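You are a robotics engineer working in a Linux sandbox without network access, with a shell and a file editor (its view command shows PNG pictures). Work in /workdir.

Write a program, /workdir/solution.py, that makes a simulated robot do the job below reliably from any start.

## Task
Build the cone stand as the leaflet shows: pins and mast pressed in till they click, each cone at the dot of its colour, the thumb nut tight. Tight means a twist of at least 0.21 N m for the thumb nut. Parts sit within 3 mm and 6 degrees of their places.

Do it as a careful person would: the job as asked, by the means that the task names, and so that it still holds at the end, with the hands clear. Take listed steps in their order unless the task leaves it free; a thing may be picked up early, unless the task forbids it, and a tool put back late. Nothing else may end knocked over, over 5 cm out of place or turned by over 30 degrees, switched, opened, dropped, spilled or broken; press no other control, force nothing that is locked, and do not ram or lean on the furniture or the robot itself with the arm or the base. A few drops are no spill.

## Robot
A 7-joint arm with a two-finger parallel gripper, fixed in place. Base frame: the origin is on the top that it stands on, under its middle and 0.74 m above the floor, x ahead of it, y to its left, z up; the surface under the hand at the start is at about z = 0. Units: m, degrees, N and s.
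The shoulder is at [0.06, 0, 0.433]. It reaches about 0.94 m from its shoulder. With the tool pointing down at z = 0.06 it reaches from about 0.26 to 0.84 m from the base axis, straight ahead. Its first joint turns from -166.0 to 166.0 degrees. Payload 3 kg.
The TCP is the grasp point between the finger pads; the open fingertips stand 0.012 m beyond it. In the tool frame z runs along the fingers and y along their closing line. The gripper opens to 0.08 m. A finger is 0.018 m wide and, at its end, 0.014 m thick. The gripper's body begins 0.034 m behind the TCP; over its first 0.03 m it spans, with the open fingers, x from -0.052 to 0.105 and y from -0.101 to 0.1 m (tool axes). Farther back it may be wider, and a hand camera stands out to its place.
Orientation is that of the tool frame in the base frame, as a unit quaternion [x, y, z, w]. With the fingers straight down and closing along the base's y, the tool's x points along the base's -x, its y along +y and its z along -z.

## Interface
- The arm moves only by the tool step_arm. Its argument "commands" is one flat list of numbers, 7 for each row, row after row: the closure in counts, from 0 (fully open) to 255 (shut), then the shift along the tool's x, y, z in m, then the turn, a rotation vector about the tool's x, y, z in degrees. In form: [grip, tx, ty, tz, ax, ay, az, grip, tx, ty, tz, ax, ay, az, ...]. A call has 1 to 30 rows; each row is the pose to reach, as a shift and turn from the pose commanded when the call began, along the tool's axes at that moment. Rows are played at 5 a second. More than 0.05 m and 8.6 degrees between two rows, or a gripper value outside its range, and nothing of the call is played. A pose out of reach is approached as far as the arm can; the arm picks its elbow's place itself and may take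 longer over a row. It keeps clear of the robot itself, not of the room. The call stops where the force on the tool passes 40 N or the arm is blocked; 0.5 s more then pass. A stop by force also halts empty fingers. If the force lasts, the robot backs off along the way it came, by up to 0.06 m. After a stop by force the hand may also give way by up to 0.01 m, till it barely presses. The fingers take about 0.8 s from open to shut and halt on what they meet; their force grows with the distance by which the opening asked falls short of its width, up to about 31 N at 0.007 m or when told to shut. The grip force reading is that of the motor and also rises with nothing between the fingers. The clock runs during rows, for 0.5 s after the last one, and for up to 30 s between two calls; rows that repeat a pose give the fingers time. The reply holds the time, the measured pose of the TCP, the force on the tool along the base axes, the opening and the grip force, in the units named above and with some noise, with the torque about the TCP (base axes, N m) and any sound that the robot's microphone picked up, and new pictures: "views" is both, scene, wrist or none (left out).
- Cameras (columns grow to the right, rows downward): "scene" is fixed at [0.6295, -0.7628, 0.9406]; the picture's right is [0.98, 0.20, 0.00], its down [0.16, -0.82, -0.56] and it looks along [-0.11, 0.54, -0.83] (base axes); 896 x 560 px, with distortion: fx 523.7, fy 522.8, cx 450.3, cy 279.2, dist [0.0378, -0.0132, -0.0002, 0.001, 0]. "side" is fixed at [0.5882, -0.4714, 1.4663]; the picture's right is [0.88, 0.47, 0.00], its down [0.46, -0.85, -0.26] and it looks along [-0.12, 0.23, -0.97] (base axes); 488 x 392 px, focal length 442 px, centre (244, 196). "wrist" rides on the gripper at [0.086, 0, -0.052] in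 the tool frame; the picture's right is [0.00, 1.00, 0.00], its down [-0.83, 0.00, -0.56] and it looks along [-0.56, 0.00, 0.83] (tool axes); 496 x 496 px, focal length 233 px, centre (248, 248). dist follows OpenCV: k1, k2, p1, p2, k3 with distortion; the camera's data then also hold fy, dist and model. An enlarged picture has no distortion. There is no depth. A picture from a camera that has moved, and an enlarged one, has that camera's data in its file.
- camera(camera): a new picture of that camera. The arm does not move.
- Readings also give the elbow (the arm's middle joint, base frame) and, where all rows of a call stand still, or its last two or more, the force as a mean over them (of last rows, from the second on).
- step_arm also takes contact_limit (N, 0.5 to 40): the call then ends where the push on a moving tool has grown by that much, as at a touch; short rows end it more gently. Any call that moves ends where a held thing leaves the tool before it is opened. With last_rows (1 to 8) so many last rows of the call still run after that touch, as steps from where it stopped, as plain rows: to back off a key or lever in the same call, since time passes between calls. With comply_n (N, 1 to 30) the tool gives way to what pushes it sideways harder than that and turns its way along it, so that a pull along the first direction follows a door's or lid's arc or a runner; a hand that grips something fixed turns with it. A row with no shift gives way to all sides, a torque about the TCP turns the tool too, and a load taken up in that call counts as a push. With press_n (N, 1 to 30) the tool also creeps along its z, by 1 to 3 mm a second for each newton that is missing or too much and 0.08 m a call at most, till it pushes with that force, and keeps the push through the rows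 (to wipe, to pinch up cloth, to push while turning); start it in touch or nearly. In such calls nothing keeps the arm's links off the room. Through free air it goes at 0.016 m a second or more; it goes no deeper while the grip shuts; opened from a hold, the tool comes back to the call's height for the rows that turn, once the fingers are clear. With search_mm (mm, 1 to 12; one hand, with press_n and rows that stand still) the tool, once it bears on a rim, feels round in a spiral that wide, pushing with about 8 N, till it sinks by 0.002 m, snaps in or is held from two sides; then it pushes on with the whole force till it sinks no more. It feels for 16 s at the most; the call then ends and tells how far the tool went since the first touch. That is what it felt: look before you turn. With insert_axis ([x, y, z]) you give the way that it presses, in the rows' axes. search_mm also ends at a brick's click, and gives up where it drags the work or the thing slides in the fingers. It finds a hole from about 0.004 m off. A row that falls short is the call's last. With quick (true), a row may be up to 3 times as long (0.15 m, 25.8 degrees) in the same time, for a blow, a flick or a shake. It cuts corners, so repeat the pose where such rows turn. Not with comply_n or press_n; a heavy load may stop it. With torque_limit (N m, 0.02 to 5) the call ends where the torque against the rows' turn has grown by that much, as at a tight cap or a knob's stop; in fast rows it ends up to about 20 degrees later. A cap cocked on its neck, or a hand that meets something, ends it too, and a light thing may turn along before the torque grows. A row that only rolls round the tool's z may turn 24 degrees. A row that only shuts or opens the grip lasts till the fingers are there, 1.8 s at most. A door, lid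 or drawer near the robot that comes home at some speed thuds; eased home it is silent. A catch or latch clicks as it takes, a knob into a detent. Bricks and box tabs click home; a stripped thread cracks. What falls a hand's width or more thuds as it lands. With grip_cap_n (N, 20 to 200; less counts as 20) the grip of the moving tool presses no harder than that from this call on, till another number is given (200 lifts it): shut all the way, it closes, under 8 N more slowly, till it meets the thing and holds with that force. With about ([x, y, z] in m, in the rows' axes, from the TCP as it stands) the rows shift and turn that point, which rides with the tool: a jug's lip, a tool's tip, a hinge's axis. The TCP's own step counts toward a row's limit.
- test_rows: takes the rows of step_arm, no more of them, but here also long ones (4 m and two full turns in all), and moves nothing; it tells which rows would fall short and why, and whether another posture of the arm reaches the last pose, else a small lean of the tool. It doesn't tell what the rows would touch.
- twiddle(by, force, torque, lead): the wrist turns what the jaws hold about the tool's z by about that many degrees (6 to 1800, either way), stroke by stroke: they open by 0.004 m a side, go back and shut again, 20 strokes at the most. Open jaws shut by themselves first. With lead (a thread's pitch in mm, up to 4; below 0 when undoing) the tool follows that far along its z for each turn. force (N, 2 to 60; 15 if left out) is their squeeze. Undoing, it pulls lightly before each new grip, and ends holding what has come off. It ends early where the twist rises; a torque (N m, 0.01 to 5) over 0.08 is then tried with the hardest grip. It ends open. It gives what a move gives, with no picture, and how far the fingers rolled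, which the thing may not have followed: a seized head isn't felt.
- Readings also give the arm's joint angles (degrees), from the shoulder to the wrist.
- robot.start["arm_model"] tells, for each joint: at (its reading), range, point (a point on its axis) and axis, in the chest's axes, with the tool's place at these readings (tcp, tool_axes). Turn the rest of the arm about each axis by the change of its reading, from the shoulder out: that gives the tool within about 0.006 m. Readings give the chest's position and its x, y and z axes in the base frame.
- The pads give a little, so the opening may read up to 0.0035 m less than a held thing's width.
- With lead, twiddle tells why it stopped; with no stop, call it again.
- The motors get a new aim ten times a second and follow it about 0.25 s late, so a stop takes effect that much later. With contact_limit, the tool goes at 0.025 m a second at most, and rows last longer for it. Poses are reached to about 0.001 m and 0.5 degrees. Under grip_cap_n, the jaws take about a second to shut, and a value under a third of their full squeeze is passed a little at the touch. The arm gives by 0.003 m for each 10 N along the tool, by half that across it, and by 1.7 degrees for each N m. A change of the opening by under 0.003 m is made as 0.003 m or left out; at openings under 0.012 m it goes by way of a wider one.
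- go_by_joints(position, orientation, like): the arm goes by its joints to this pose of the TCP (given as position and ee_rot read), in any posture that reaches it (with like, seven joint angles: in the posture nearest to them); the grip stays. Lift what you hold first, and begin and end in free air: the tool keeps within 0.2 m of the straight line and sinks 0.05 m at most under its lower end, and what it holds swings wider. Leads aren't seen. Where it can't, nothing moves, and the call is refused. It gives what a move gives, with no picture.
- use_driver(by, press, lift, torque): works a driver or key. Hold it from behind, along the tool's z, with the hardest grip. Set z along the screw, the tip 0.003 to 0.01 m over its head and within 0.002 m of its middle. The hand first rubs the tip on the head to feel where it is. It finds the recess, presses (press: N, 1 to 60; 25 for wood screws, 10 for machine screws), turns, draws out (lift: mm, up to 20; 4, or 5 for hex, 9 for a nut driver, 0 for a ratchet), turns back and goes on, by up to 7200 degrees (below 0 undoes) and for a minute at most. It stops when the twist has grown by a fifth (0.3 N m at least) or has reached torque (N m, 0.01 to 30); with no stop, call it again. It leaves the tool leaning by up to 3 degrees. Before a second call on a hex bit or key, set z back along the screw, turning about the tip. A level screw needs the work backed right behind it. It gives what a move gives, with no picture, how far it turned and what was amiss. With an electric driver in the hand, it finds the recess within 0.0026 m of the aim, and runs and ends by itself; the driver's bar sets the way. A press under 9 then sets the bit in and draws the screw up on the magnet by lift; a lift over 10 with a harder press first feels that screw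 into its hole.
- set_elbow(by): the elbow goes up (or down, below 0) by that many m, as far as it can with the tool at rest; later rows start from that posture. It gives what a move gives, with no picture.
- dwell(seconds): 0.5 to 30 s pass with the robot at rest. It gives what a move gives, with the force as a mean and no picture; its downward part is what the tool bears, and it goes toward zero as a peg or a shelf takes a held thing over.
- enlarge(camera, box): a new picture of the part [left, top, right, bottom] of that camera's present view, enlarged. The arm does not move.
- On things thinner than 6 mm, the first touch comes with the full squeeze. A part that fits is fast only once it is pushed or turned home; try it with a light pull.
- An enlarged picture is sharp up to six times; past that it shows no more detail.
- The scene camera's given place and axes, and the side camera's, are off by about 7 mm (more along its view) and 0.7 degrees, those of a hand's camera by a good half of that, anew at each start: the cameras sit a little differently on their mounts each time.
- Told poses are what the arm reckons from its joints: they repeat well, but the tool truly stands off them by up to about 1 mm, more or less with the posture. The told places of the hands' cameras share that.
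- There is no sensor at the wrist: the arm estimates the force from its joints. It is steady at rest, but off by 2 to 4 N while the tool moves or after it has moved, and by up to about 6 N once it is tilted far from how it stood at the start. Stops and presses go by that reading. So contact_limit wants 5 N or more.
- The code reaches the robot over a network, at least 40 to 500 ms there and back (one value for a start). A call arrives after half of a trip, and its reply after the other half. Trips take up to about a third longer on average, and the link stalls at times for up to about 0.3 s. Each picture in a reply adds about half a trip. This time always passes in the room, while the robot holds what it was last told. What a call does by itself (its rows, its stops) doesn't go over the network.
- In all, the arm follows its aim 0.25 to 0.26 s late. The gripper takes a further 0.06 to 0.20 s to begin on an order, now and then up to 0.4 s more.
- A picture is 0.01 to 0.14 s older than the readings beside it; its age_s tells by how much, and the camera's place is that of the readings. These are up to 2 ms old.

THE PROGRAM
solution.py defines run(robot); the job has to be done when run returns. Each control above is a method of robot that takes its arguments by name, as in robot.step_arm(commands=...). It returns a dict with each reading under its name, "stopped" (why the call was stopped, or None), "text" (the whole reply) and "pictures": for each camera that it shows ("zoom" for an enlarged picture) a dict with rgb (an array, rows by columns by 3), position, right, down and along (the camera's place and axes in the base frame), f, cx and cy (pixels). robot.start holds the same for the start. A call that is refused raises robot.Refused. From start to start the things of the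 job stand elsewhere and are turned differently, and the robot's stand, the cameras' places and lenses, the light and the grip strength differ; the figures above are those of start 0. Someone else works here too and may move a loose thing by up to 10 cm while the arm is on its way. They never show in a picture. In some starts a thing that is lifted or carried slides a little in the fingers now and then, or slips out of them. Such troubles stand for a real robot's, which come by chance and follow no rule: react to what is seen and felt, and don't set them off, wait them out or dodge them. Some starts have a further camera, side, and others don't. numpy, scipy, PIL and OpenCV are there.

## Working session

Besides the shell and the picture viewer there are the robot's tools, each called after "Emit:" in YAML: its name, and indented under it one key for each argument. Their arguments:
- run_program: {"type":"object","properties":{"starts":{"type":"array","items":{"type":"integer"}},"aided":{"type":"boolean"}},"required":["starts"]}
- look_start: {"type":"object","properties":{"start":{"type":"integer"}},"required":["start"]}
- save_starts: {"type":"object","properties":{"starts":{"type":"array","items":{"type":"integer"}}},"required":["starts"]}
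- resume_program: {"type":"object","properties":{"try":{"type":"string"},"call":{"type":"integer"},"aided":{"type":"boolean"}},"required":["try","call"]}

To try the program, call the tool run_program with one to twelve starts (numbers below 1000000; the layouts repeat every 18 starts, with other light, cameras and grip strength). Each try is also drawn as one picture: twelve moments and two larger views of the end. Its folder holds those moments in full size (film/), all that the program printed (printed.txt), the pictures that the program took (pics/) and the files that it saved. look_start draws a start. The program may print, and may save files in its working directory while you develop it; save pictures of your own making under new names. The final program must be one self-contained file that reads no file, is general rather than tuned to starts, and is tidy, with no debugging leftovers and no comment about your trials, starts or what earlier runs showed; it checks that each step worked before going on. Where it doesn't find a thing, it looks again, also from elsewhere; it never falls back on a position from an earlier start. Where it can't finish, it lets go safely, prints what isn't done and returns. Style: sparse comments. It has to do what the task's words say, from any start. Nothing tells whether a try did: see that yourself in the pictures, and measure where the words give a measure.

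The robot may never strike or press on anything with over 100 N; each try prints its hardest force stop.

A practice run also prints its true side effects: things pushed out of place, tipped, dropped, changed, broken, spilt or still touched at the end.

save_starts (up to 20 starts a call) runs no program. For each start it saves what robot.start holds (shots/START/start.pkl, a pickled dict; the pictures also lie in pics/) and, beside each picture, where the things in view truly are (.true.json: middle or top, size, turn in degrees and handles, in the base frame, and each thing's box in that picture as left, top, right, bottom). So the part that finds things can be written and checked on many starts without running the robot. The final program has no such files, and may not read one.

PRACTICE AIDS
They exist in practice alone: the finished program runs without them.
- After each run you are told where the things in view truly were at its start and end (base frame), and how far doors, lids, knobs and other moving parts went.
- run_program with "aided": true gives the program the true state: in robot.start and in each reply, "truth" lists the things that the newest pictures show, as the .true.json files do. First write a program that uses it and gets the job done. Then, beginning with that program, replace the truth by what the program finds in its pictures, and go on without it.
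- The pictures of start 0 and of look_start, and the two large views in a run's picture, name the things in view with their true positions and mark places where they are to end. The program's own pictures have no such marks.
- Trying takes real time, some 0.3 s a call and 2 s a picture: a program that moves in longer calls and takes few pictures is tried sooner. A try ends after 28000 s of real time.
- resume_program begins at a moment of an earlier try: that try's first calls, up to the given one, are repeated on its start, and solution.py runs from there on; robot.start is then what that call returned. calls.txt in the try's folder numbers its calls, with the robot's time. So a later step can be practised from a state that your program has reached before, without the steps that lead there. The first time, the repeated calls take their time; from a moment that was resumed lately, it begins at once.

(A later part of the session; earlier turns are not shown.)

View /workdir/v/a.png

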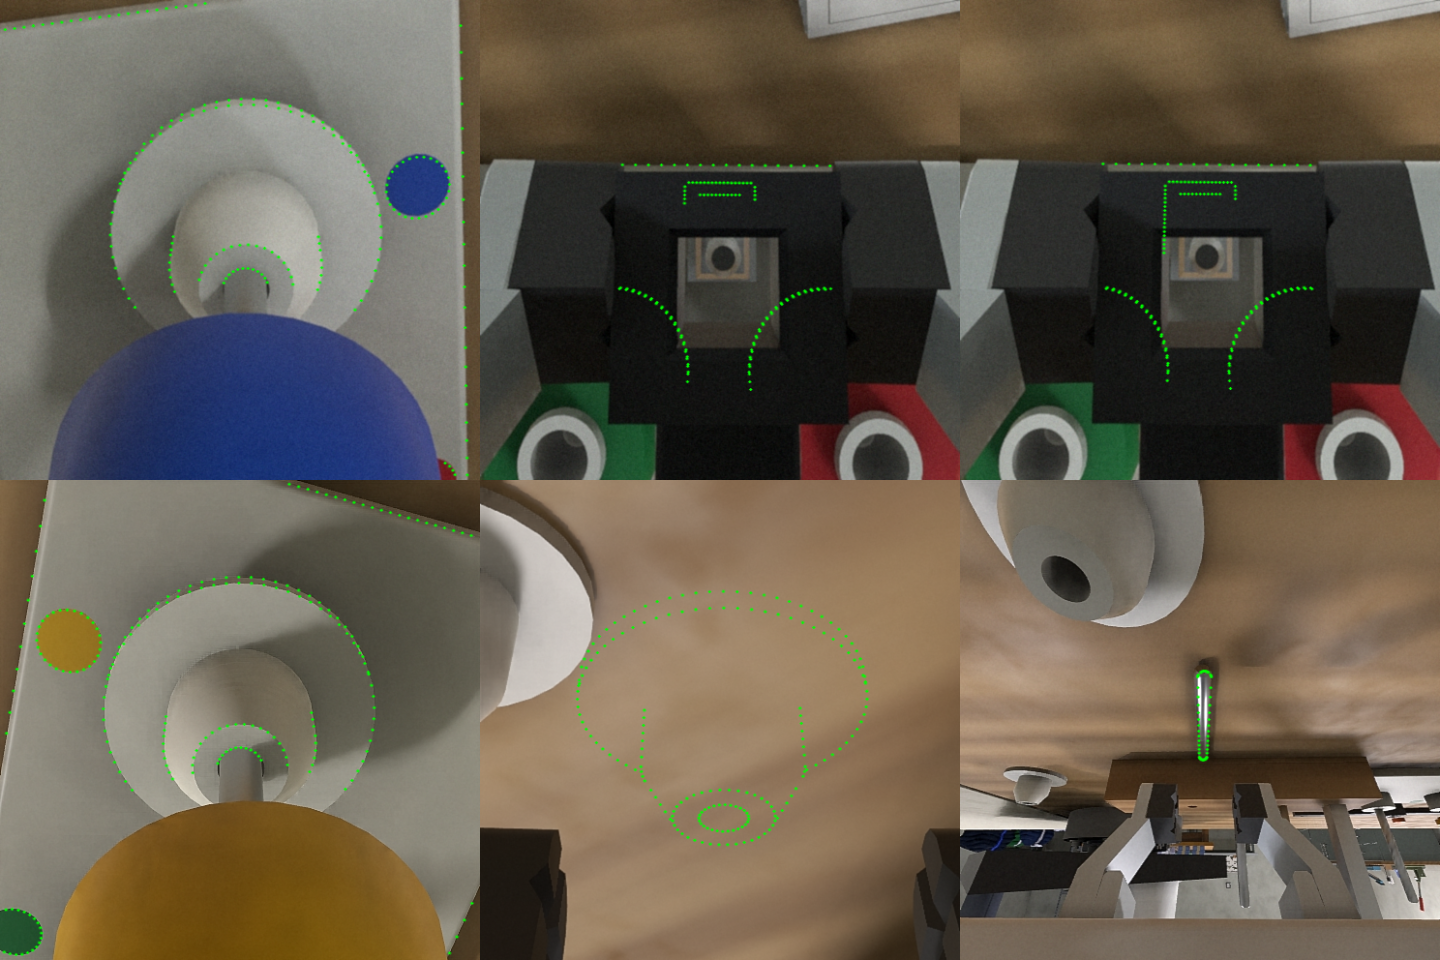

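```bash
cd /workdir; wc -l src/*.py dev/*.py; cat src/00_head.py src/10_kin.py src/20_view.py
```

```text
run 012 (22,26,28,29,32,33,34,35 aided, full flow v1): 32,33 complete; 4 killed in survey; 26 go_by_joints refused; 29 no route; pins sometimes 1-2mm high after snap
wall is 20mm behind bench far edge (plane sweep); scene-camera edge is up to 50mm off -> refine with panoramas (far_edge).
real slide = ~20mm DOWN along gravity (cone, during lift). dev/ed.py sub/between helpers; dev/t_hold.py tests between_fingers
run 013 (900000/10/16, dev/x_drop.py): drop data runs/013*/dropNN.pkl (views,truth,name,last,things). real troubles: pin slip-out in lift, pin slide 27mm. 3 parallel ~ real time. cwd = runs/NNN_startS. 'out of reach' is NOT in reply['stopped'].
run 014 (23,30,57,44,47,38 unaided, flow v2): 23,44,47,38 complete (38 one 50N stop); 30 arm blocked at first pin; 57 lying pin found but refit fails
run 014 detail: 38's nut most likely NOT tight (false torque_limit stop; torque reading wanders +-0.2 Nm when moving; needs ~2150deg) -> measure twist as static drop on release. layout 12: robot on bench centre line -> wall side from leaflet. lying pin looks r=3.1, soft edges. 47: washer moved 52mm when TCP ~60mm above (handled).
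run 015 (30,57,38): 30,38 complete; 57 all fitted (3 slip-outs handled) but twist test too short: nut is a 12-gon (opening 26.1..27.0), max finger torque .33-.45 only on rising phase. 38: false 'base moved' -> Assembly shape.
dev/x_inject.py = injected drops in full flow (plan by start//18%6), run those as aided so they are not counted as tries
run 016 (injected drops 108,127,148,168,187,207): 127,187 complete; failures = 'no grip fits' for fallen seat/nut/pins; guide 'does not stay still'
strip test: no crack at full grip 38N (0.6Nm); weak grip 25N still gives .31-.41. real slip-outs in ~50% of starts, mostly in lift
   110 src/00_head.py
   201 src/10_kin.py
   131 src/20_view.py
   219 src/30_shape.py
   133 src/40_parts.py
   241 src/45_find.py
   215 src/50_arm.py
   234 src/60_bench.py
   180 src/70_plan.py
   333 src/80_job.py
  1997 dev/_all.py
     9 dev/ed.py
    49 dev/geo.py
    16 dev/lay.py
    56 dev/lib.py
    17 dev/mont.py
    17 dev/t_drop.py
    21 dev/t_find.py
    14 dev/t_follow.py
    27 dev/t_hold.py
    21 dev/t_mem.py
    45 dev/t_plan.py
    18 dev/t_rand.py
    16 dev/tri.py
    25 dev/x_drop.py
    36 dev/x_exp1.py
     7 dev/x_exp2.py
    33 dev/x_geo.py
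    27 dev/x_inject.py
    75 dev/x_log.py
    25 dev/x_survey.py
  4548 total
"""Builds the cone stand: pins, seats, cones, mast, thread guide, washer, thumb nut."""
import copy
import itertools

import cv2
import numpy as np
from scipy import ndimage
from scipy.optimize import least_squares
from scipy.spatial.transform import Rotation

MM = 0.001
X, Y, Z = np.eye(3)
DOWN = np.diag([-1.0, 1.0, -1.0])


class Trouble(Exception):
    """A step did not work out."""


# ---------------------------------------------------------------- geometry

def norm(v):
    return np.linalg.norm(v, axis=-1)


def unit(v):
    v = np.asarray(v, float)
    return v / np.maximum(norm(v), 1e-12)[..., None]


def turn(axis, degrees):
    return Rotation.from_rotvec(np.multiply.outer(degrees, axis), degrees=True).as_matrix()


def heading(degrees):
    a = np.radians(degrees)
    return np.stack([np.cos(a), np.sin(a), 0 * a], -1)


def azimuth(v):
    return np.degrees(np.arctan2(v[..., 1], v[..., 0]))


def wrap(degrees, period=360):
    return (degrees + period / 2) % period - period / 2


def angle_between(a, b):
    return np.degrees(np.arctan2(norm(np.cross(a, b)), np.sum(a * b, -1)))


def frame(p=(0, 0, 0), rot=np.eye(3)):
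    p, rot = np.asarray(p, float), np.asarray(rot, float)
    t = np.zeros(np.broadcast_shapes(p.shape[:-1], rot.shape[:-2]) + (4, 4))
    t[..., :3, :3], t[..., :3, 3], t[..., 3, 3] = rot, p, 1
    return t


def pos(t):
    return t[..., :3, 3]


def rot(t):
    return t[..., :3, :3]


def inv(t):
    return np.linalg.inv(t)


def apply(t, points):
    return np.asarray(points, float) @ rot(t).T + pos(t)


def shifted(t, by):
    return frame(pos(t) + by, rot(t))


def upright(x, y, z=0.0, yaw=0.0):
    return frame((x, y, z), turn(Z, yaw))


def yaw_of(t):
    return azimuth(t[..., :3, 0])


def tilt_of(t):
    return angle_between(t[..., :3, 2], Z)


def rotvec(r):
    return Rotation.from_matrix(r).as_rotvec(degrees=True)


def twist(v):
    """The frame shifted by v[:3] in mm and turned by v[3:] in degrees."""
    v = np.asarray(v, float)
    return frame(v[..., :3] * MM, Rotation.from_rotvec(v[..., 3:], degrees=True).as_matrix())


def between(a, b, shares):
    shares = np.asarray(shares, float)
    return frame(pos(a) + shares[..., None] * (pos(b) - pos(a)),
                 rot(a) @ turn(rotvec(rot(a).T @ rot(b)), shares))


def swing(a, b):
    """The shortest rotation that takes direction a to direction b."""
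    return turn(unit(np.cross(a, b)), angle_between(a, b))


# ---------------------------------------------------------------- the arm's kinematics and shape

SHOULDER = np.array([0.06, 0.0, 0.433])
LINKS = [(0.06, 0.433, 0), (0, 0, -90), (0, 0.316, 90), (0.0825, 0, 90),
         (-0.0825, 0.384, -90), (0, 0, 90), (0.088, 0, 90)]
FLANGE = frame((0, 0, 0.207), turn(Z, 135))
JOINT_SIGN = np.array([1, 1, 1, -1, 1, -1, 1])
JOINT_ZERO = np.array([0, 0, 0, 0, 0, 180, 45])
JOINT_LOW = np.array([-164, -99, -164, 27, -164, -33, -209])
JOINT_HIGH = np.array([164, 99, 164, 174, 164, 179, 119])
LAST_JOINTS = np.arange(JOINT_LOW[6] + 4.0, JOINT_HIGH[6], 8)
CAMERA_MOUNT = frame((0.0862, -0.0008, -0.0511), turn(Y, -34.2) @ turn(Z, 90))

# Balls (x, y, z, radius in mm) that cover each link.
LINK_BALLS = {
    2: [(0, 0, -140, 60), (0, 0, -80, 60), (40, 20, -30, 60), (82, 55, 0, 57)],
    3: [(0, 0, 0, 58), (0, 0, 55, 57), (-45, 35, 25, 58), (-82, 90, 0, 58)],
    4: [(0, 0, -240, 57), (0, 20, -190, 55), (0, 65, -140, 38), (0, 85, -95, 34),
        (0, 90, -55, 40), (0, 80, 0, 54), (0, 35, 0, 56)],
    5: [(0, 0, 8, 54), (45, 5, 8, 54), (88, 40, 0, 50), (88, 0, 5, 52), (88, -35, 0, 48)],
    6: [(0, 0, 65, 47), (0, 0, 88, 47), (25, 50, 82, 26), (50, 25, 82, 26),
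        (45, 68, 86, 21), (68, 45, 86, 21)],
}
PALM_BALLS = MM * np.array(
    [(x, y, -44, 10) for x in (-9, 9) for y in np.linspace(-91, 91, 19)]
    + [(0, y, -60, 22) for y in np.linspace(-82, 82, 11)]
    + [(0, y, -82, 26) for y in np.linspace(-80, 80, 9)]
    + [(0, y, -104, 30) for y in np.linspace(-76, 76, 7)]
    + [(x, y, z, 10) for x in (-13, 13) for y in (-93, 93) for z in (-60, -76, -92)]
    + [(0, 88, -125, 18)]
    + [(-42, y, z, 13) for y in (-9, 9) for z in (-60, -81)]
    + [(94, 0, -64, 22), (70, 0, -77, 12), (54, 0, -85, 12), (38, 0, -92, 12)])


def finger_balls(opening):
    one = [(-3, 7, 4, 7), (3, 7, 4, 7), (-3, 7, -4, 7), (3, 7, -4, 7),
           (0, 13, -16, 10), (0, 16, -28, 11)]
    return MM * np.array([(x, side * (y + opening / 2 / MM), z, r)
                          for side in (-1, 1) for x, y, z, r in one])


def link_frames(joints):
    """Frames of the seven links and the tool, for any array of joint readings."""
    angles = np.radians(np.asarray(joints, float) * JOINT_SIGN + JOINT_ZERO)
    t, frames = np.eye(4), []
    for i, (a, d, alpha) in enumerate(LINKS):
        c, s = np.cos(angles[..., i]), np.sin(angles[..., i])
        spin = np.zeros(c.shape + (4, 4)) + frame((0, 0, d))
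        spin[..., 0, 0], spin[..., 0, 1], spin[..., 1, 0], spin[..., 1, 1] = c, -s, s, c
        t = t @ frame((a, 0, 0), turn(X, alpha)) @ spin
        frames.append(t)
    return frames + [t @ FLANGE]


def postures(tool, last):
    """Both wrist branches that reach the tool poses with the given last joint; NaN if none."""
    shape = np.broadcast_shapes(tool.shape[:-2], np.shape(last))
    t7 = np.broadcast_to(tool @ inv(FLANGE), shape + (4, 4)).reshape(-1, 4, 4)
    q7 = np.broadcast_to(last, shape).ravel() + JOINT_ZERO[6]
    r6 = rot(t7) @ turn(Z, -q7) @ turn(X, -90)
    v = np.einsum('nij,ni->nj', r6, SHOULDER - pos(t7) + 0.088 * r6[:, :, 0])
    upper, fore = np.hypot(0.0825, 0.316), np.hypot(0.0825, 0.384)
    cosine = (upper ** 2 + fore ** 2 - np.sum(v * v, 1)) / (2 * upper * fore)
    q4 = (np.arccos(np.clip(cosine, -1, 1)) - np.pi
          - np.arctan2(0.0825, 0.316) - np.arctan2(0.0825, 0.384))
    dx = 0.0825 - 0.0825 * np.cos(q4) - 0.316 * np.sin(q4)
    dy = 0.0825 * np.sin(q4) - 0.316 * np.cos(q4) - 0.384
    sine = v[:, 2] / dx
    first = np.arcsin(np.clip(sine, -1, 1))
    found = []
    for q5 in (first, np.where(first > 0, np.pi, -np.pi) - first):
        q6 = np.arctan2(dy, dx * np.cos(q5)) - np.arctan2(v[:, 1], v[:, 0])
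        d4, d5, d6 = np.degrees([q4, q5, q6])
        r3 = (r6 @ turn(Z, -d6) @ turn(X, -90) @ turn(Z, -d5) @ turn(X, 90)
              @ turn(Z, -d4) @ turn(X, -90))
        side = np.where(r3[:, 2, 0] <= 0, 1, -1)
        q1 = np.arctan2(side * r3[:, 1, 2], side * r3[:, 0, 2])
        q2 = side * np.arccos(np.clip(r3[:, 2, 2], -1, 1))
        q3 = np.arctan2(side * r3[:, 2, 1], -side * r3[:, 2, 0])
        q = np.stack([*np.degrees([q1, q2, q3]), d4, d5, (d6 + 60) % 360 - 60, q7], -1)
        q = (q - JOINT_ZERO) * JOINT_SIGN
        q[(abs(cosine) > 1) | (abs(sine) > 1) | (joint_room(q) < 0)] = np.nan
        found.append(q.reshape(shape + (7,)))
    return np.stack(found, -2)


def joint_room(joints):
    return np.minimum(joints - JOINT_LOW, JOINT_HIGH - joints).min(-1)


def awkwardness(joints):
    room = np.minimum(joints - JOINT_LOW, JOINT_HIGH - joints)
    near_limit = np.clip(1 - room / [25, 20, 25, 12, 25, 20, 30], 0, 1) ** 2
    cost = (joints[..., 2] / 45) ** 2 + (joints[..., 4] / 110) ** 2 + 4 * near_limit.sum(-1)
    return np.nan_to_num(cost, nan=np.inf)


def easy_posture(tools):
    """The least awkward posture for each tool pose, and its awkwardness."""
    tools = np.asarray(tools).reshape(-1, 4, 4)
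    last, rows = LAST_JOINTS, np.arange(len(tools))
    for span in (7, 1, 0):
        found = postures(tools[:, None], last).reshape(len(tools), -1, 7)
        best = found[rows, awkwardness(found).argmin(1)]
        last = np.nan_to_num(best[:, 6:]) + np.linspace(-span, span, 9)
    return best, awkwardness(best)


def follow(joints, tools, rounds=5):
    """The postures that the arm glides into on its way to nearby poses; NaN where it can't."""
    q = np.nan_to_num(joints)
    for _ in range(rounds):
        frames = link_frames(q)
        miss = np.concatenate([pos(tools) - pos(frames[7]), 0.3 * np.radians(
            rotvec(rot(tools) @ np.swapaxes(rot(frames[7]), 1, 2)))], 1)
        jac = np.stack([np.concatenate([np.cross(f[:, :3, 2], pos(frames[7]) - pos(f)),
                                        0.3 * f[:, :3, 2]], 1) for f in frames[:7]], 2) * JOINT_SIGN
        back = np.swapaxes(jac, 1, 2)
        step = back @ np.linalg.solve(jac @ back + 1e-4 * np.eye(6), miss[..., None])
        q = np.clip(q + np.clip(np.degrees(step[..., 0]), -20, 20), JOINT_LOW + 1, JOINT_HIGH - 1)
    q[(norm(miss) > MM) | np.isnan(joints).any(1)] = np.nan
    return q


def placed_balls(frames, balls):
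    centres = balls[:, :3] @ np.swapaxes(rot(frames), -1, -2) + pos(frames)[..., None, :]
    return centres, balls[:, 3]


def arm_balls(joints):
    frames = link_frames(joints)
    parts = [placed_balls(frames[i], MM * np.array(b)) for i, b in LINK_BALLS.items()]
    return np.concatenate([c for c, _ in parts], -2), np.concatenate([r for _, r in parts])


class Solid:
    """A box, or a cylinder round its z, that the robot has to keep off."""

    def __init__(self, pose, half, is_round=False):
        self.pose, self.half, self.is_round = pose, np.asarray(half, float), is_round

    def moved(self, pose):
        return Solid(pose @ self.pose, self.half, self.is_round)

    def corners(self):
        around = heading(np.arange(0, 360, 30)) if self.is_round else np.sign(heading([45, 135, 225, 315]))
        return apply(self.pose, np.vstack([around - Z, around + Z]) * self.half)

    def points(self):
        """Points all over it, about a centimetre apart."""
        x, y, z = (np.linspace(-1, 1, int(half / (6 * MM)) + 2) for half in self.half)
        around = heading(np.arange(0, 360, 30))[:, :2] if self.is_round else itertools.product(x, y)
        return apply(self.pose, np.array([(*xy, up) for xy in around for up in z]) * self.half)

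    def distance(self, points):
        d = abs((points - pos(self.pose)) @ rot(self.pose))
        if self.is_round:
            d = [np.hypot(d[..., 0], d[..., 1]) - self.half[0], d[..., 2] - self.half[2]]
        else:
            d = [d[..., i] - self.half[i] for i in range(3)]
        outside = np.sqrt(sum(np.maximum(e, 0) ** 2 for e in d))
        return outside + np.minimum(np.maximum.reduce(d), 0)


def box(x0, x1, y0, y1, z0, z1):
    low, high = MM * np.array([x0, y0, z0]), MM * np.array([x1, y1, z1])
    return Solid(frame((low + high) / 2), (high - low) / 2)


def post(radius, z0, z1, x=0, y=0):
    return Solid(frame(MM * np.array([x, y, (z0 + z1) / 2])),
                 MM * np.array([radius, radius, (z1 - z0) / 2]), True)


def hand_outline(opening):
    """What the hand's own camera sees of the fingers and the palm."""
    y = opening / 2 / MM
    finger = [box(-9, 9, y + 1, y + 14, -8, 11), box(-10, 10, y + 3, y + 18, -16, -8),
              box(-10, 10, y + 3, y + 27, -36, -16)]
    return (finger + [solid.moved(frame(rot=turn(Z, 180))) for solid in finger]
            + [box(-20, 20, -101, 101, -62, -34)])


TOP = box(-2000, 2000, -2000, 2000, -100, 0)
ROBOT_STAND = [box(-205, 152, -132, 222, 72, 101), post(45, 100, 1500, -155, 180),
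               post(115, 0, 75)]
ROBOT_TRUNK = [post(90, 100, 240, 50), post(125, 240, 500, 60)]


def gaps(centres, radii, solids, reach=0.06):
    """For each set of balls, its least distance to the solids, up to reach."""
    least = np.full(len(centres), reach)
    middle = centres.mean(1)
    size = (norm(centres - middle[:, None]) + radii).max(1)
    for solid in solids:
        near = solid.distance(middle) - size < least
        if near.any():
            least[near] = np.minimum(least[near], (solid.distance(centres[near]) - radii).min(1))
    return least

# ---------------------------------------------------------------- pictures

WOOD = np.log([150.0, 120.0, 84.0])
# Ranges of redness, yellowness and lightness.
COLOURS = {
    'wood': [(0.12, 0.38), (0.22, 0.62), (-1.3, 9)],
    'pale': [(-0.07, 0.09), (-0.05, 0.17), (-0.75, 9)],
    'black': [(-0.2, 0.1), (-0.25, 0.14), (-9, -0.4)],
    'yellow': [(0.1, 0.4), (0.85, 9), (-1.2, 9)],
    'green': [(-9, -0.45), (0.2, 9), (-1.8, 9)],
    'red': [(0.75, 9), (-0.6, 0.25), (-1.6, 9)],
    'blue': [(-9, -0.1), (-9, -0.4), (-1.6, 9)],
    'orange': [(0.4, 1.0), (0.35, 9), (-1.2, 9)],
    'brass': [(0.05, 0.42), (0.62, 9), (-1.8, 9)],
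}


class View:
    """A picture with its camera. Colours are balanced by the gain of that camera."""

    def __init__(self, picture, correction=np.eye(4), gain=np.zeros(3), hand=()):
        self.f, self.centre = picture['f'], np.array([picture['cx'], picture['cy']]) - 0.5
        self.rgb = np.asarray(picture['rgb'], np.uint8)
        if picture.get('dist') is not None:
            ideal = np.array([[self.f, 0, self.centre[0]], [0, self.f, self.centre[1]], [0, 0, 1]])
            real = ideal.copy()
            real[1, 1] = picture.get('fy', self.f)
            self.rgb = cv2.undistort(self.rgb, real, np.array(picture['dist'], float), None, ideal)
        self.size = np.array(self.rgb.shape[1::-1])
        axes = np.array([picture[k] for k in ('right', 'down', 'along')], float).T
        self.told = frame(picture['position'], Rotation.from_matrix(axes).as_matrix())
        self.pose, self.gain = self.told @ correction, gain
        self.hand = self.covered(hand)

    @property
    def eye(self):
        return pos(self.pose)

    def depth(self, points):
        return (points - self.eye) @ self.pose[:3, 2]

    def project(self, points):
        local = (points - self.eye) @ rot(self.pose)
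        return self.centre + self.f * local[..., :2] / np.maximum(local[..., 2:], 1e-4)

    def rays(self, pixels):
        flat = (np.asarray(pixels, float) - self.centre) / self.f
        return unit(flat @ rot(self.pose)[:, :2].T + self.pose[:3, 2])

    def sees(self, points, margin=0):
        pixels = self.project(points)
        within = np.all((pixels >= margin) & (pixels <= self.size - 1 - margin), -1)
        return within & ~lookup(self.hand, pixels)

    def covered(self, solids):
        mask = np.zeros(self.rgb.shape[:2], np.uint8)
        for corners in (solid.corners() for solid in solids):
            if self.depth(corners).min() > 5 * MM:
                hull = cv2.convexHull(self.project(corners).astype(np.int32))
                cv2.fillConvexPoly(mask, hull, 1)
        return cv2.dilate(mask, np.ones((7, 7))) > 0

    def window(self, pixels, margin):
        """The part of the picture round the pixels, and its top left corner."""
        pixels = pixels.reshape(-1, 2)
        low = np.clip(pixels.min(0) - margin, 0, self.size - 16).astype(int)
        high = np.clip(pixels.max(0) + margin + 1, low + 16, self.size).astype(int)
        return self.rgb[low[1]:high[1], low[0]:high[0]], low

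    def smoothed(self, rgb, blur=1.0):
        smooth = cv2.GaussianBlur(rgb.astype(np.float32), (0, 0), blur)
        return smooth * np.exp(self.gain).astype(np.float32) + 2

    def balance(self):
        """The gain that gives the bench its usual colour."""
        logs = np.log(self.smoothed(self.rgb)[::4, ::4])
        rays = self.rays(4 * np.stack(np.indices(logs.shape[:2])[::-1], -1))
        near = norm(self.eye - rays * self.eye[2] / np.minimum(rays[..., 2:], -1e-3)) < 1
        red, yellow, light = tones(logs)
        warmth, lit = red + yellow, light > -1.2
        wood = near & lit & (warmth > min(np.percentile(warmth[lit], 10), 0.1) + 0.33)
        return WOOD - np.median(logs[wood], 0) + self.gain if wood.any() else self.gain

    def coloured(self, colour):
        """How much each pixel looks like that colour. Steel mirrors the bench, so it is told
        by its sharp upright edges."""
        smooth = self.smoothed(self.rgb)
        if colour != 'steel':
            limits = zip(tones(np.log(smooth)), COLOURS[colour])
            return np.all([(low < tone) & (tone < high) for tone, (low, high) in limits], 0)
        up = rot(self.pose)[2]
        x, y = (np.float32(self.f * up[i] - (np.arange(self.size[i]) - self.centre[i]) * up[2])
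                for i in (0, 1))
        return cv2.dilate(edginess(crispness(smooth), np.arctan2(x, -y[:, None])), np.ones((5, 5)))


def tones(logs):
    """Redness, yellowness and lightness; the last is zero for the bench's wood."""
    r, g, b = np.moveaxis(logs, -1, 0)
    return r - g, g - b, np.maximum(np.maximum(r, g), b) - float(WOOD[0])


def vivid(smooth):
    roots = np.sqrt(smooth)
    return 2 * roots - 1.2 * roots.mean(-1, keepdims=True)


def crispness(smooth):
    """Products of the slopes of a picture's fine detail."""
    products = 0
    for plane in cv2.split(vivid(smooth)):
        detail = plane - 0.9 * cv2.GaussianBlur(plane, (0, 0), 2.5)
        gx, gy = (cv2.Sobel(detail, cv2.CV_32F, *order, scale=0.25) for order in ((1, 0), (0, 1)))
        products += cv2.merge([gx * gx, gx * gy, gy * gy])
    return cv2.split(cv2.GaussianBlur(products, (0, 0), 0.8))


def edginess(products, normal):
    """From 0 to 1, for edges whose normal has that angle in radians."""
    xx, xy, yy = products
    twice = np.float32(2 * normal)
    energy = np.maximum(np.cos(twice) * (xx - yy) + 2 * np.sin(twice) * xy - 0.5 * (xx + yy), 0)
    return energy / (energy + 0.012)


def lookup(image, pixels):
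    cols = np.clip(np.rint(pixels[..., 0]), 0, image.shape[1] - 1).astype(int)
    rows = np.clip(np.rint(pixels[..., 1]), 0, image.shape[0] - 1).astype(int)
    return image[rows, cols]
```

```bash
cd /workdir; cat src/30_shape.py src/40_parts.py
```

```text
# ---------------------------------------------------------------- shapes and their fit to pictures

class Shape:
    """The edges of a thing and the convex lumps that hide them, built up in mm."""

    def __init__(self, spacing=1.5):
        self.spacing, self.edges, self.flanks, self.lumps = spacing, np.zeros((0, 13)), [], []

    def edge(self, points, tangents, face_a, face_b, crisp):
        columns = np.broadcast_arrays(MM * points, tangents, unit(face_a), unit(face_b))
        self.edges = np.vstack([self.edges, np.column_stack([*columns, [crisp] * len(points)])])
        return self

    def line(self, a, b, face_a=Z, face_b=Z, crisp=True):
        a, b = np.array([a, b], float)
        count = int(np.clip(norm(b - a) / self.spacing, 8, 60))
        return self.edge(np.linspace(a, b, count + 2)[1:-1], unit(b - a), face_a, face_b, crisp)

    def square(self, half, z, y=0, face=Z):
        corners = np.sqrt(2) * half * heading(np.arange(45, 406, 90)) + (0, y, z)
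        for a, b in zip(corners, corners[1:]):
            self.line(a, b, face, face)
        return self

    def ring(self, radius, z, x=0, y=0, faces=((0, 1), (0, 1)), crisp=True):
        out = heading(np.linspace(0, 360, int(np.clip(6 * radius / self.spacing, 28, 72)), False))
        return self.edge(radius * out + (x, y, z), np.cross(Z, out),
                         *[side * out + up * Z for side, up in faces], crisp)

    def block(self, x0, x1, y0, y1, z0, z1, foot=True):
        limits = np.array([[x0, x1], [y0, y1], [z0, z1]], float)
        for axis, one, two in itertools.product(range(3), (0, 1), (0, 1)):
            j, k = (axis + 1) % 3, (axis + 2) % 3
            ends = limits.T.copy()
            ends[:, j], ends[:, k] = limits[j, one], limits[k, two]
            if foot or ends[1, 2] > z0:
                self.line(*ends, np.eye(3)[j] * (2 * one - 1), np.eye(3)[k] * (2 * two - 1), axis != 2)
        self.lumps.append((np.vstack([-np.eye(3), np.eye(3)]), MM * (limits * (-1, 1)).T.ravel()))
        return self

    def lathe(self, profile, crisp=(), x=0, y=0, foot=True):
        """A turned body from (radius, height) pairs; crisp lists the corners that always show."""
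        profile = np.array(profile, float)
        faces = [(0, -1)] + [(dz, -dr) for dr, dz in unit(np.diff(profile, axis=0))] + [(0, 1)]
        out, middle = heading(np.arange(0, 360, 15)), MM * np.array([x, y, 0])
        for i in range(0 if foot else 1, len(profile)):
            self.ring(*profile[i], x, y, faces[i:i + 2], i in crisp)
        for (r0, z0), (r1, z1) in zip(MM * profile, MM * profile[1:]):
            slope = (r0 - r1) / (z1 - z0)
            self.flanks.append((middle, r0, z0, z1, slope))
            self.lumps.append((np.vstack([out + slope * Z, Z, -Z]),
                               np.append(out @ middle + 0.99 * r0 + slope * z0, (z1, -z0))))
        return self

    def outline(self, eye):
        """The points and directions of the edges that show from the eye."""
        points, tangents, face_a, face_b, crisp = np.split(self.edges, (3, 6, 9, 12), 1)
        a, b = (np.sum(face * unit(eye - points), 1) > 0.02 for face in (face_a, face_b))
        shows = np.where(crisp[:, 0] > 0, a | b, a ^ b)
        points, tangents = [points[shows]], [tangents[shows]]
        for middle, r0, z0, z1, slope in self.flanks:
            offset = eye - middle
            cosine = (r0 - slope * (offset[2] - z0)) / max(np.hypot(*offset[:2]), 1e-9)
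            length = (z1 - z0) / MM
            count = min(max(length / self.spacing, 8), length / 1.5, 50)
            count = int(count * norm(unit(offset - z1 * Z)[:2]))
            if abs(cosine) < 1 and count:
                rise = np.linspace(0, z1 - z0, count + 2)[1:-1, None]
                for out in heading(azimuth(offset) + np.degrees(np.arccos(cosine)) * np.array([-1, 1])):
                    points.append(middle + (r0 - slope * rise) * out + (z0 + rise) * Z)
                    tangents.append(np.tile(unit(Z - slope * out), (count, 1)))
        points, tangents = np.vstack(points), np.vstack(tangents)
        shows = abs(np.sum(tangents * unit(eye - points), 1)) < 0.97
        starts = points + 2.5 * MM * unit(eye - points)
        for normals, offsets in self.lumps:
            closing = (eye - starts) @ normals.T + 1e-12
            meets = (offsets - 0.1 * MM - starts @ normals.T) / closing
            enters = np.where(closing < 0, meets, 0).max(1)
            shows &= np.maximum(enters, 0) >= np.where(closing > 0, meets, 1).min(1)
        return points[shows], tangents[shows]


def unhidden(points, eye, solids):
    clear = np.ones(len(points), bool)
    if solids and len(points):
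        steps = np.linspace(0.004, min(0.4, 0.8 * norm(eye - points).min()), 60)
        rays = points[:, None] + unit(eye - points)[:, None] * steps[:, None]
        clear = gaps(rays, np.zeros(len(steps)), solids, 2 * MM) > MM
    return clear


def showing(shape, pose, view, hiding=(), margin=3):
    """The shape's edges, in its own frame, that this view can see."""
    points, tangents = shape.outline(apply(inv(pose), view.eye))
    seen = view.sees(apply(pose, points), margin)
    seen[seen] = unhidden(apply(pose, points[seen]), view.eye, hiding)
    return points[seen], tangents[seen]


def across(view, pose, points, tangents):
    pixels = view.project(apply(pose, points))
    along = unit(view.project(apply(pose, points + 1e-4 * tangents)) - pixels)
    return pixels, along[:, ::-1] * (1, -1)


def contrast(view, pixels, normals, reach):
    """How sharply the colour steps at each whole offset up to reach along the normals."""
    rgb, corner = view.window(pixels, reach + 10)
    patch, offsets = vivid(view.smoothed(rgb, 0.8)), np.arange(-reach - 4, reach + 5)[:, None]
    strip = 0
    for side in (-2, -1, 0, 1, 2):
        at = (pixels + side * normals[:, ::-1] * (1, -1))[:, None] + offsets * normals[:, None]
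        strip += cv2.remap(patch, (at - corner).astype(np.float32), None,
                           cv2.INTER_LINEAR, borderMode=cv2.BORDER_REPLICATE) / 5
    slope = strip[:, 2:] - strip[:, :-2]
    return norm(slope[:, 3:-3]), norm(slope[:, 6:] + slope[:, :-6]) / 2


def presence(sharp, broad):
    step = np.maximum(sharp - broad, 0) ** 2
    return step / (step + 0.25 ** 2)


def nearest_edges(view, pixels, normals, reaches):
    reach = int(np.ceil(reaches.max()))
    sharp, broad = contrast(view, pixels, normals, reach + 1)
    offsets = np.arange(-reach, reach + 1)
    away = abs(offsets) / reaches[:, None]
    before, here, after = sharp[:, :-2], sharp[:, 1:-1], sharp[:, 2:]
    strength = presence(sharp, broad)[:, 1:-1] * ((here >= before) & (here > after) & (away <= 1))
    at = np.arange(len(pixels)), np.argmax(strength * here ** 0.3 / (1 + 2 * away ** 2), 1)
    fine = 0.5 * (after[at] - before[at]) / np.maximum(2 * here[at] - before[at] - after[at], 1e-6)
    return offsets[at[1]] + np.clip(fine, -0.5, 0.5), strength[at]


def agreement(shape, poses, view, hiding=(), tolerance=1.0, samples=160):
    """For poses that lie near each other, the share of the shape's edges that the view shows."""
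    middle = poses[len(poses) // 2]
    points, tangents = showing(shape, middle, view, hiding)
    if len(points) < 12:
        return np.zeros(len(poses))
    pick = np.linspace(0, len(points) - 1, min(samples, len(points))).astype(int)
    points, tangents = points[pick], tangents[pick]
    pixels = view.project(points @ np.swapaxes(rot(poses), 1, 2) + pos(poses)[:, None])
    rgb, corner = view.window(pixels, 8 + tolerance)
    products = crispness(view.smoothed(rgb))
    bins = np.rint(azimuth(across(view, middle, points, tangents)[1]) / 15).astype(int) % 12
    spread = np.ones((2 * int(tolerance) + 1,) * 2, np.uint8)
    total = np.zeros(len(poses))
    for k in np.unique(bins):
        response = cv2.dilate(edginess(products, np.radians(15 * k)), spread)
        total += lookup(response, pixels[:, bins == k] - corner).sum(1)
    return total / len(points)


def search(shape, pose, views, ranges, pivot=None, hiding=()):
    """The best of a grid of poses; ranges gives (span, step) for each freedom that is searched."""
    pivot = frame(pos(pose)) if pivot is None else pivot
    axes = [np.arange(-round(ranges[i][0] / ranges[i][1]), round(ranges[i][0] / ranges[i][1]) + 1)
            * ranges[i][1] if i in ranges else [0] for i in range(6)]
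    poses = pivot @ twist(np.stack(np.meshgrid(*axes), -1).reshape(-1, 6)) @ inv(pivot) @ pose
    step = MM * max(ranges[i][1] for i in ranges if i < 3)
    scores = sum(agreement(shape, poses, view, hiding,
                           0.4 * step * view.f / max(view.depth(pos(pose)), 0.05)) for view in views)
    return poses[scores.argmax()]


def fit(shape, pose, views, slack, pivot=None, hiding=(), reaches=(8, 5, 3, 2)):
    """Draws the shape onto the edges in the views. Slack is how far (mm, degrees) each freedom
    may plausibly be off. Returns the pose and the share of its edges that were found."""
    pivot = frame(pos(pose)) if pivot is None else pivot
    slack, first, state, score = np.array(slack, float), pose, np.zeros(6), 0.0

    def posed(v):
        return pivot @ twist(v * slack) @ inv(pivot) @ first

    for reach in reaches:
        matches = [m for m in (match(shape, pose, view, reach, hiding) for view in views) if m]
        if not matches:
            return first, 0.0
        strength = np.concatenate([m.strength for m in matches])
        nudges = 1e-2 / np.maximum(slack, 1e-2)
        for _ in range(2):
            errors = np.array([np.concatenate([m.errors(t) for m in matches])
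                               for t in posed(state + np.vstack([np.zeros(6), np.diag(nudges)]))])
            jac, step = (errors[1:] - errors[0]).T / nudges, np.zeros(6)
            for _ in range(4):
                weights = strength / (1 + ((errors[0] + jac @ step) / (0.35 * reach)) ** 2) ** 2
                weights = weights * 60 / max(strength.sum(), 30)
                step = -np.linalg.solve(jac.T @ (weights[:, None] * jac) + np.eye(6),
                                        jac.T @ (weights * errors[0]) + state)
            state = state + step
        pose = posed(state)
        score = float(np.mean(strength * np.exp(-((errors[0] + jac @ step) / 1.5) ** 4)))
    return pose, score


class Match:
    """Points of a shape's edges and the lines in a view on which they were found."""

    def __init__(self, view, points, found, normals, strength):
        self.view, self.points, self.found = view, points, found
        self.normals, self.strength = normals, strength

    def errors(self, pose):
        return np.sum((self.view.project(apply(pose, self.points)) - self.found) * self.normals, 1)


def match(shape, pose, view, reach, hiding=()):
    points, tangents = showing(shape, pose, view, hiding)
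    if len(points) < 12:
        return None
    pixels, normals = across(view, pose, points, tangents)
    depths = view.depth(apply(pose, points))
    reaches = np.maximum(np.rint(reach * depths.min() / depths), 2)
    offsets, strength = nearest_edges(view, pixels, normals, reaches)
    return Match(view, points, pixels + offsets[:, None] * normals, normals, strength)


# ---------------------------------------------------------------- the parts of the kit, in mm

BOSSES, BOSS_Y, DOT_Y, SOCKET_Y = (-117, -39, 39, 117), -12, -50, 40
RACK_HOLES = (-45, -85, -125, -165)
THREADS = ('yellow', 'green', 'red', 'blue')


class Kind:
    """What a part looks like. It is sought by its colour in its sections at the given levels;
    period is the turn after which it looks the same again, 0 for a round part."""

    def __init__(self, name, colour, shape, solids, levels, period=0):
        self.name, self.colour, self.shape, self.solids = name, colour, shape, solids
        self.levels, self.period = MM * np.array(levels), period
        self.points = np.vstack([solid.points() for solid in solids])
        self.middle = self.points.mean(0)
        self.radius, self.height = norm(self.points[:, :2]).max(), self.points[:, 2].max()

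    def looks(self, pose):
        return LYING_PIN if self is PIN and 60 < tilt_of(pose) < 120 else self.shape


class Thing:
    def __init__(self, kind, pose):
        self.kind, self.pose = kind, pose
        self.mounted = self.lost = False

    @property
    def solids(self):
        return [solid.moved(self.pose) for solid in self.kind.solids]

    @property
    def points(self):
        return apply(self.pose, self.kind.points)


def solids_of(things):
    return [solid for thing in things for solid in thing.solids]


class Assembly:
    """The shape of the base with the things on it. Those that have play only hide edges."""

    def __init__(self, things):
        self.parts = [Thing(thing.kind, inv(things[0].pose) @ thing.pose) for thing in things]

    def outline(self, eye):
        edges = []
        for part in (part for part in self.parts if part.kind in (BASE, PIN, SEAT, MAST)):
            points, tangents = part.kind.shape.outline(apply(inv(part.pose), eye))
            points, tangents = apply(part.pose, points), tangents @ rot(part.pose).T
            others = solids_of(other for other in self.parts if other is not part)
            edges.append(np.hstack([points, tangents])[unhidden(points, eye, others)])
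        return np.hsplit(np.vstack(edges), 2)


def base_shape():
    shape = Shape().block(-160, 160, -60, 60, 0, 9, foot=False)
    shape.block(-13, 13, SOCKET_Y - 13, SOCKET_Y + 13, 10, 38, foot=False)
    shape.square(8.77, 38, SOCKET_Y).square(7.21, 36.5, SOCKET_Y)
    for x in BOSSES:
        shape.lathe([(16, 10), (16, 26)], (1,), x, BOSS_Y, foot=False)
        shape.ring(5.64, 26, x, BOSS_Y).ring(4.08, 24.5, x, BOSS_Y).ring(6.9, 10.15, x, DOT_Y)
    return shape


def with_pin(shape, x=0, z=0):
    return shape.lathe([(2.7, z), (4, z + 1.5), (4, z + 98.5), (2.7, z + 100)], (3,), x)


def with_mast(shape, z=0):
    shape.block(-7, 7, -7, 7, z, z + 180).block(-5, 5, -5, 5, z + 180, z + 199.5, foot=False)
    return shape.lathe([(3, z + 199.5), (3, z + 217.4), (1.9, z + 219)], (2,), foot=False)


def rack_shape(filled):
    shape = Shape(3).block(-195, 25, -28, 28, 0, 35, foot=False)
    for x in RACK_HOLES * filled:
        with_pin(shape, x, 5)
    return with_mast(shape, 5) if filled else shape


def guide_shape():
    shape = Shape().block(-12, 12, -12, 12, 0, 20).square(5.2, 18.5)
    shape.block(-8, 8, -45, -11, 0, 9).block(-130, 130, -60, -44, 0, 9)
    for x in BOSSES:
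        shape.ring(2.8, 9, x, -52)
    return shape


def cone_shape():
    shape = Shape().lathe([(24.6, 4.8), (27, 7.8), (22.4, 99), (19.5, 103)])
    return shape.lathe([(10, 103), (10, 110)], (0, 1)).ring(6.9, 110)


def leaflet_shape():
    shape, corners = Shape(), [(-212, 0, 4), (212, 0, 4), (212, 163, 249), (-212, 163, 249)]
    for a, b in zip(corners, np.roll(corners, 1, 0)):
        shape.line(a, b)
    return shape


BASE = Kind('base', 'pale', base_shape(),
            [box(-160, 160, -60, 60, 0, 10), box(-13, 13, SOCKET_Y - 13, SOCKET_Y + 13, 10, 38)]
            + [post(16, 10, 26, x, BOSS_Y) for x in BOSSES], [8], 360)
LEAFLET = Kind('leaflet', 'pale', leaflet_shape(),
               [box(-213, 213, 0, 12, 0, 300).moved(frame(-2 * MM * Y, turn(X, -33.6))),
                box(-213, 213, 160, 205, 0, 235), box(-213, 213, 80, 160, 0, 115)], [10], 360)
RACK = Kind('rack', 'steel', rack_shape(False), [box(-195, 25, -28, 28, 0, 35)], [], 360)
FULL_RACK = Kind('rack with the pins and the mast', 'steel', rack_shape(True),
                 RACK.solids + [post(5, 35, 224)] + [post(4, 35, 105, x) for x in RACK_HOLES],
                 [45, 60, 75, 90, 100, 210], 360)
PIN = Kind('pin', 'steel', with_pin(Shape(5)), [post(4, 0, 100)], [40, 55, 70, 85, 95])
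# The flanks of a lying pin mirror the bench, so it looks thinner.
LYING_PIN = Shape(5).lathe([(2.2, 0), (3.1, 1.5), (3.1, 98.5), (2.2, 100)])
MAST = Kind('mast', 'steel', with_mast(Shape(8)),
            [box(-7, 7, -7, 7, 0, 180), box(-5, 5, -5, 5, 180, 199.5), post(3, 199.5, 219)],
            [50, 80, 110, 140, 170], 90)
SEAT = Kind('seat', 'pale',
            Shape().lathe([(28, 0), (28, 4)], (1,)).lathe([(15, 4), (15, 18), (9, 28)], (2,), foot=False)
            .ring(4.35, 28), [post(28, 0, 4), post(15, 4, 20), post(12, 20, 28)], [3])
CONES = [Kind(f'{colour} cone', colour, cone_shape(),
              [post(27, 0, 50), post(24.8, 50, 103), post(10, 103, 110)], [15, 55, 90])
         for colour in THREADS]
GUIDE = Kind('thread guide', 'black', guide_shape(),
             [box(-12, 12, -12, 12, 0, 20), box(-8, 8, -44, -12, 0, 9), box(-130, 130, -60, -44, 0, 9)],
             [6], 360)
WASHER = Kind('washer', 'orange', Shape().lathe([(11, 0), (11, 8)], (1,)).ring(4.2, 8),
              [post(11, 0, 8)], [4])
NUT = Kind('thumb nut', 'brass', Shape().lathe([(13.7, 4), (13.7, 14)], (1,)).ring(3.15, 13.5),
           [post(8.5, 0, 4), post(14, 4, 14)], [9])
```

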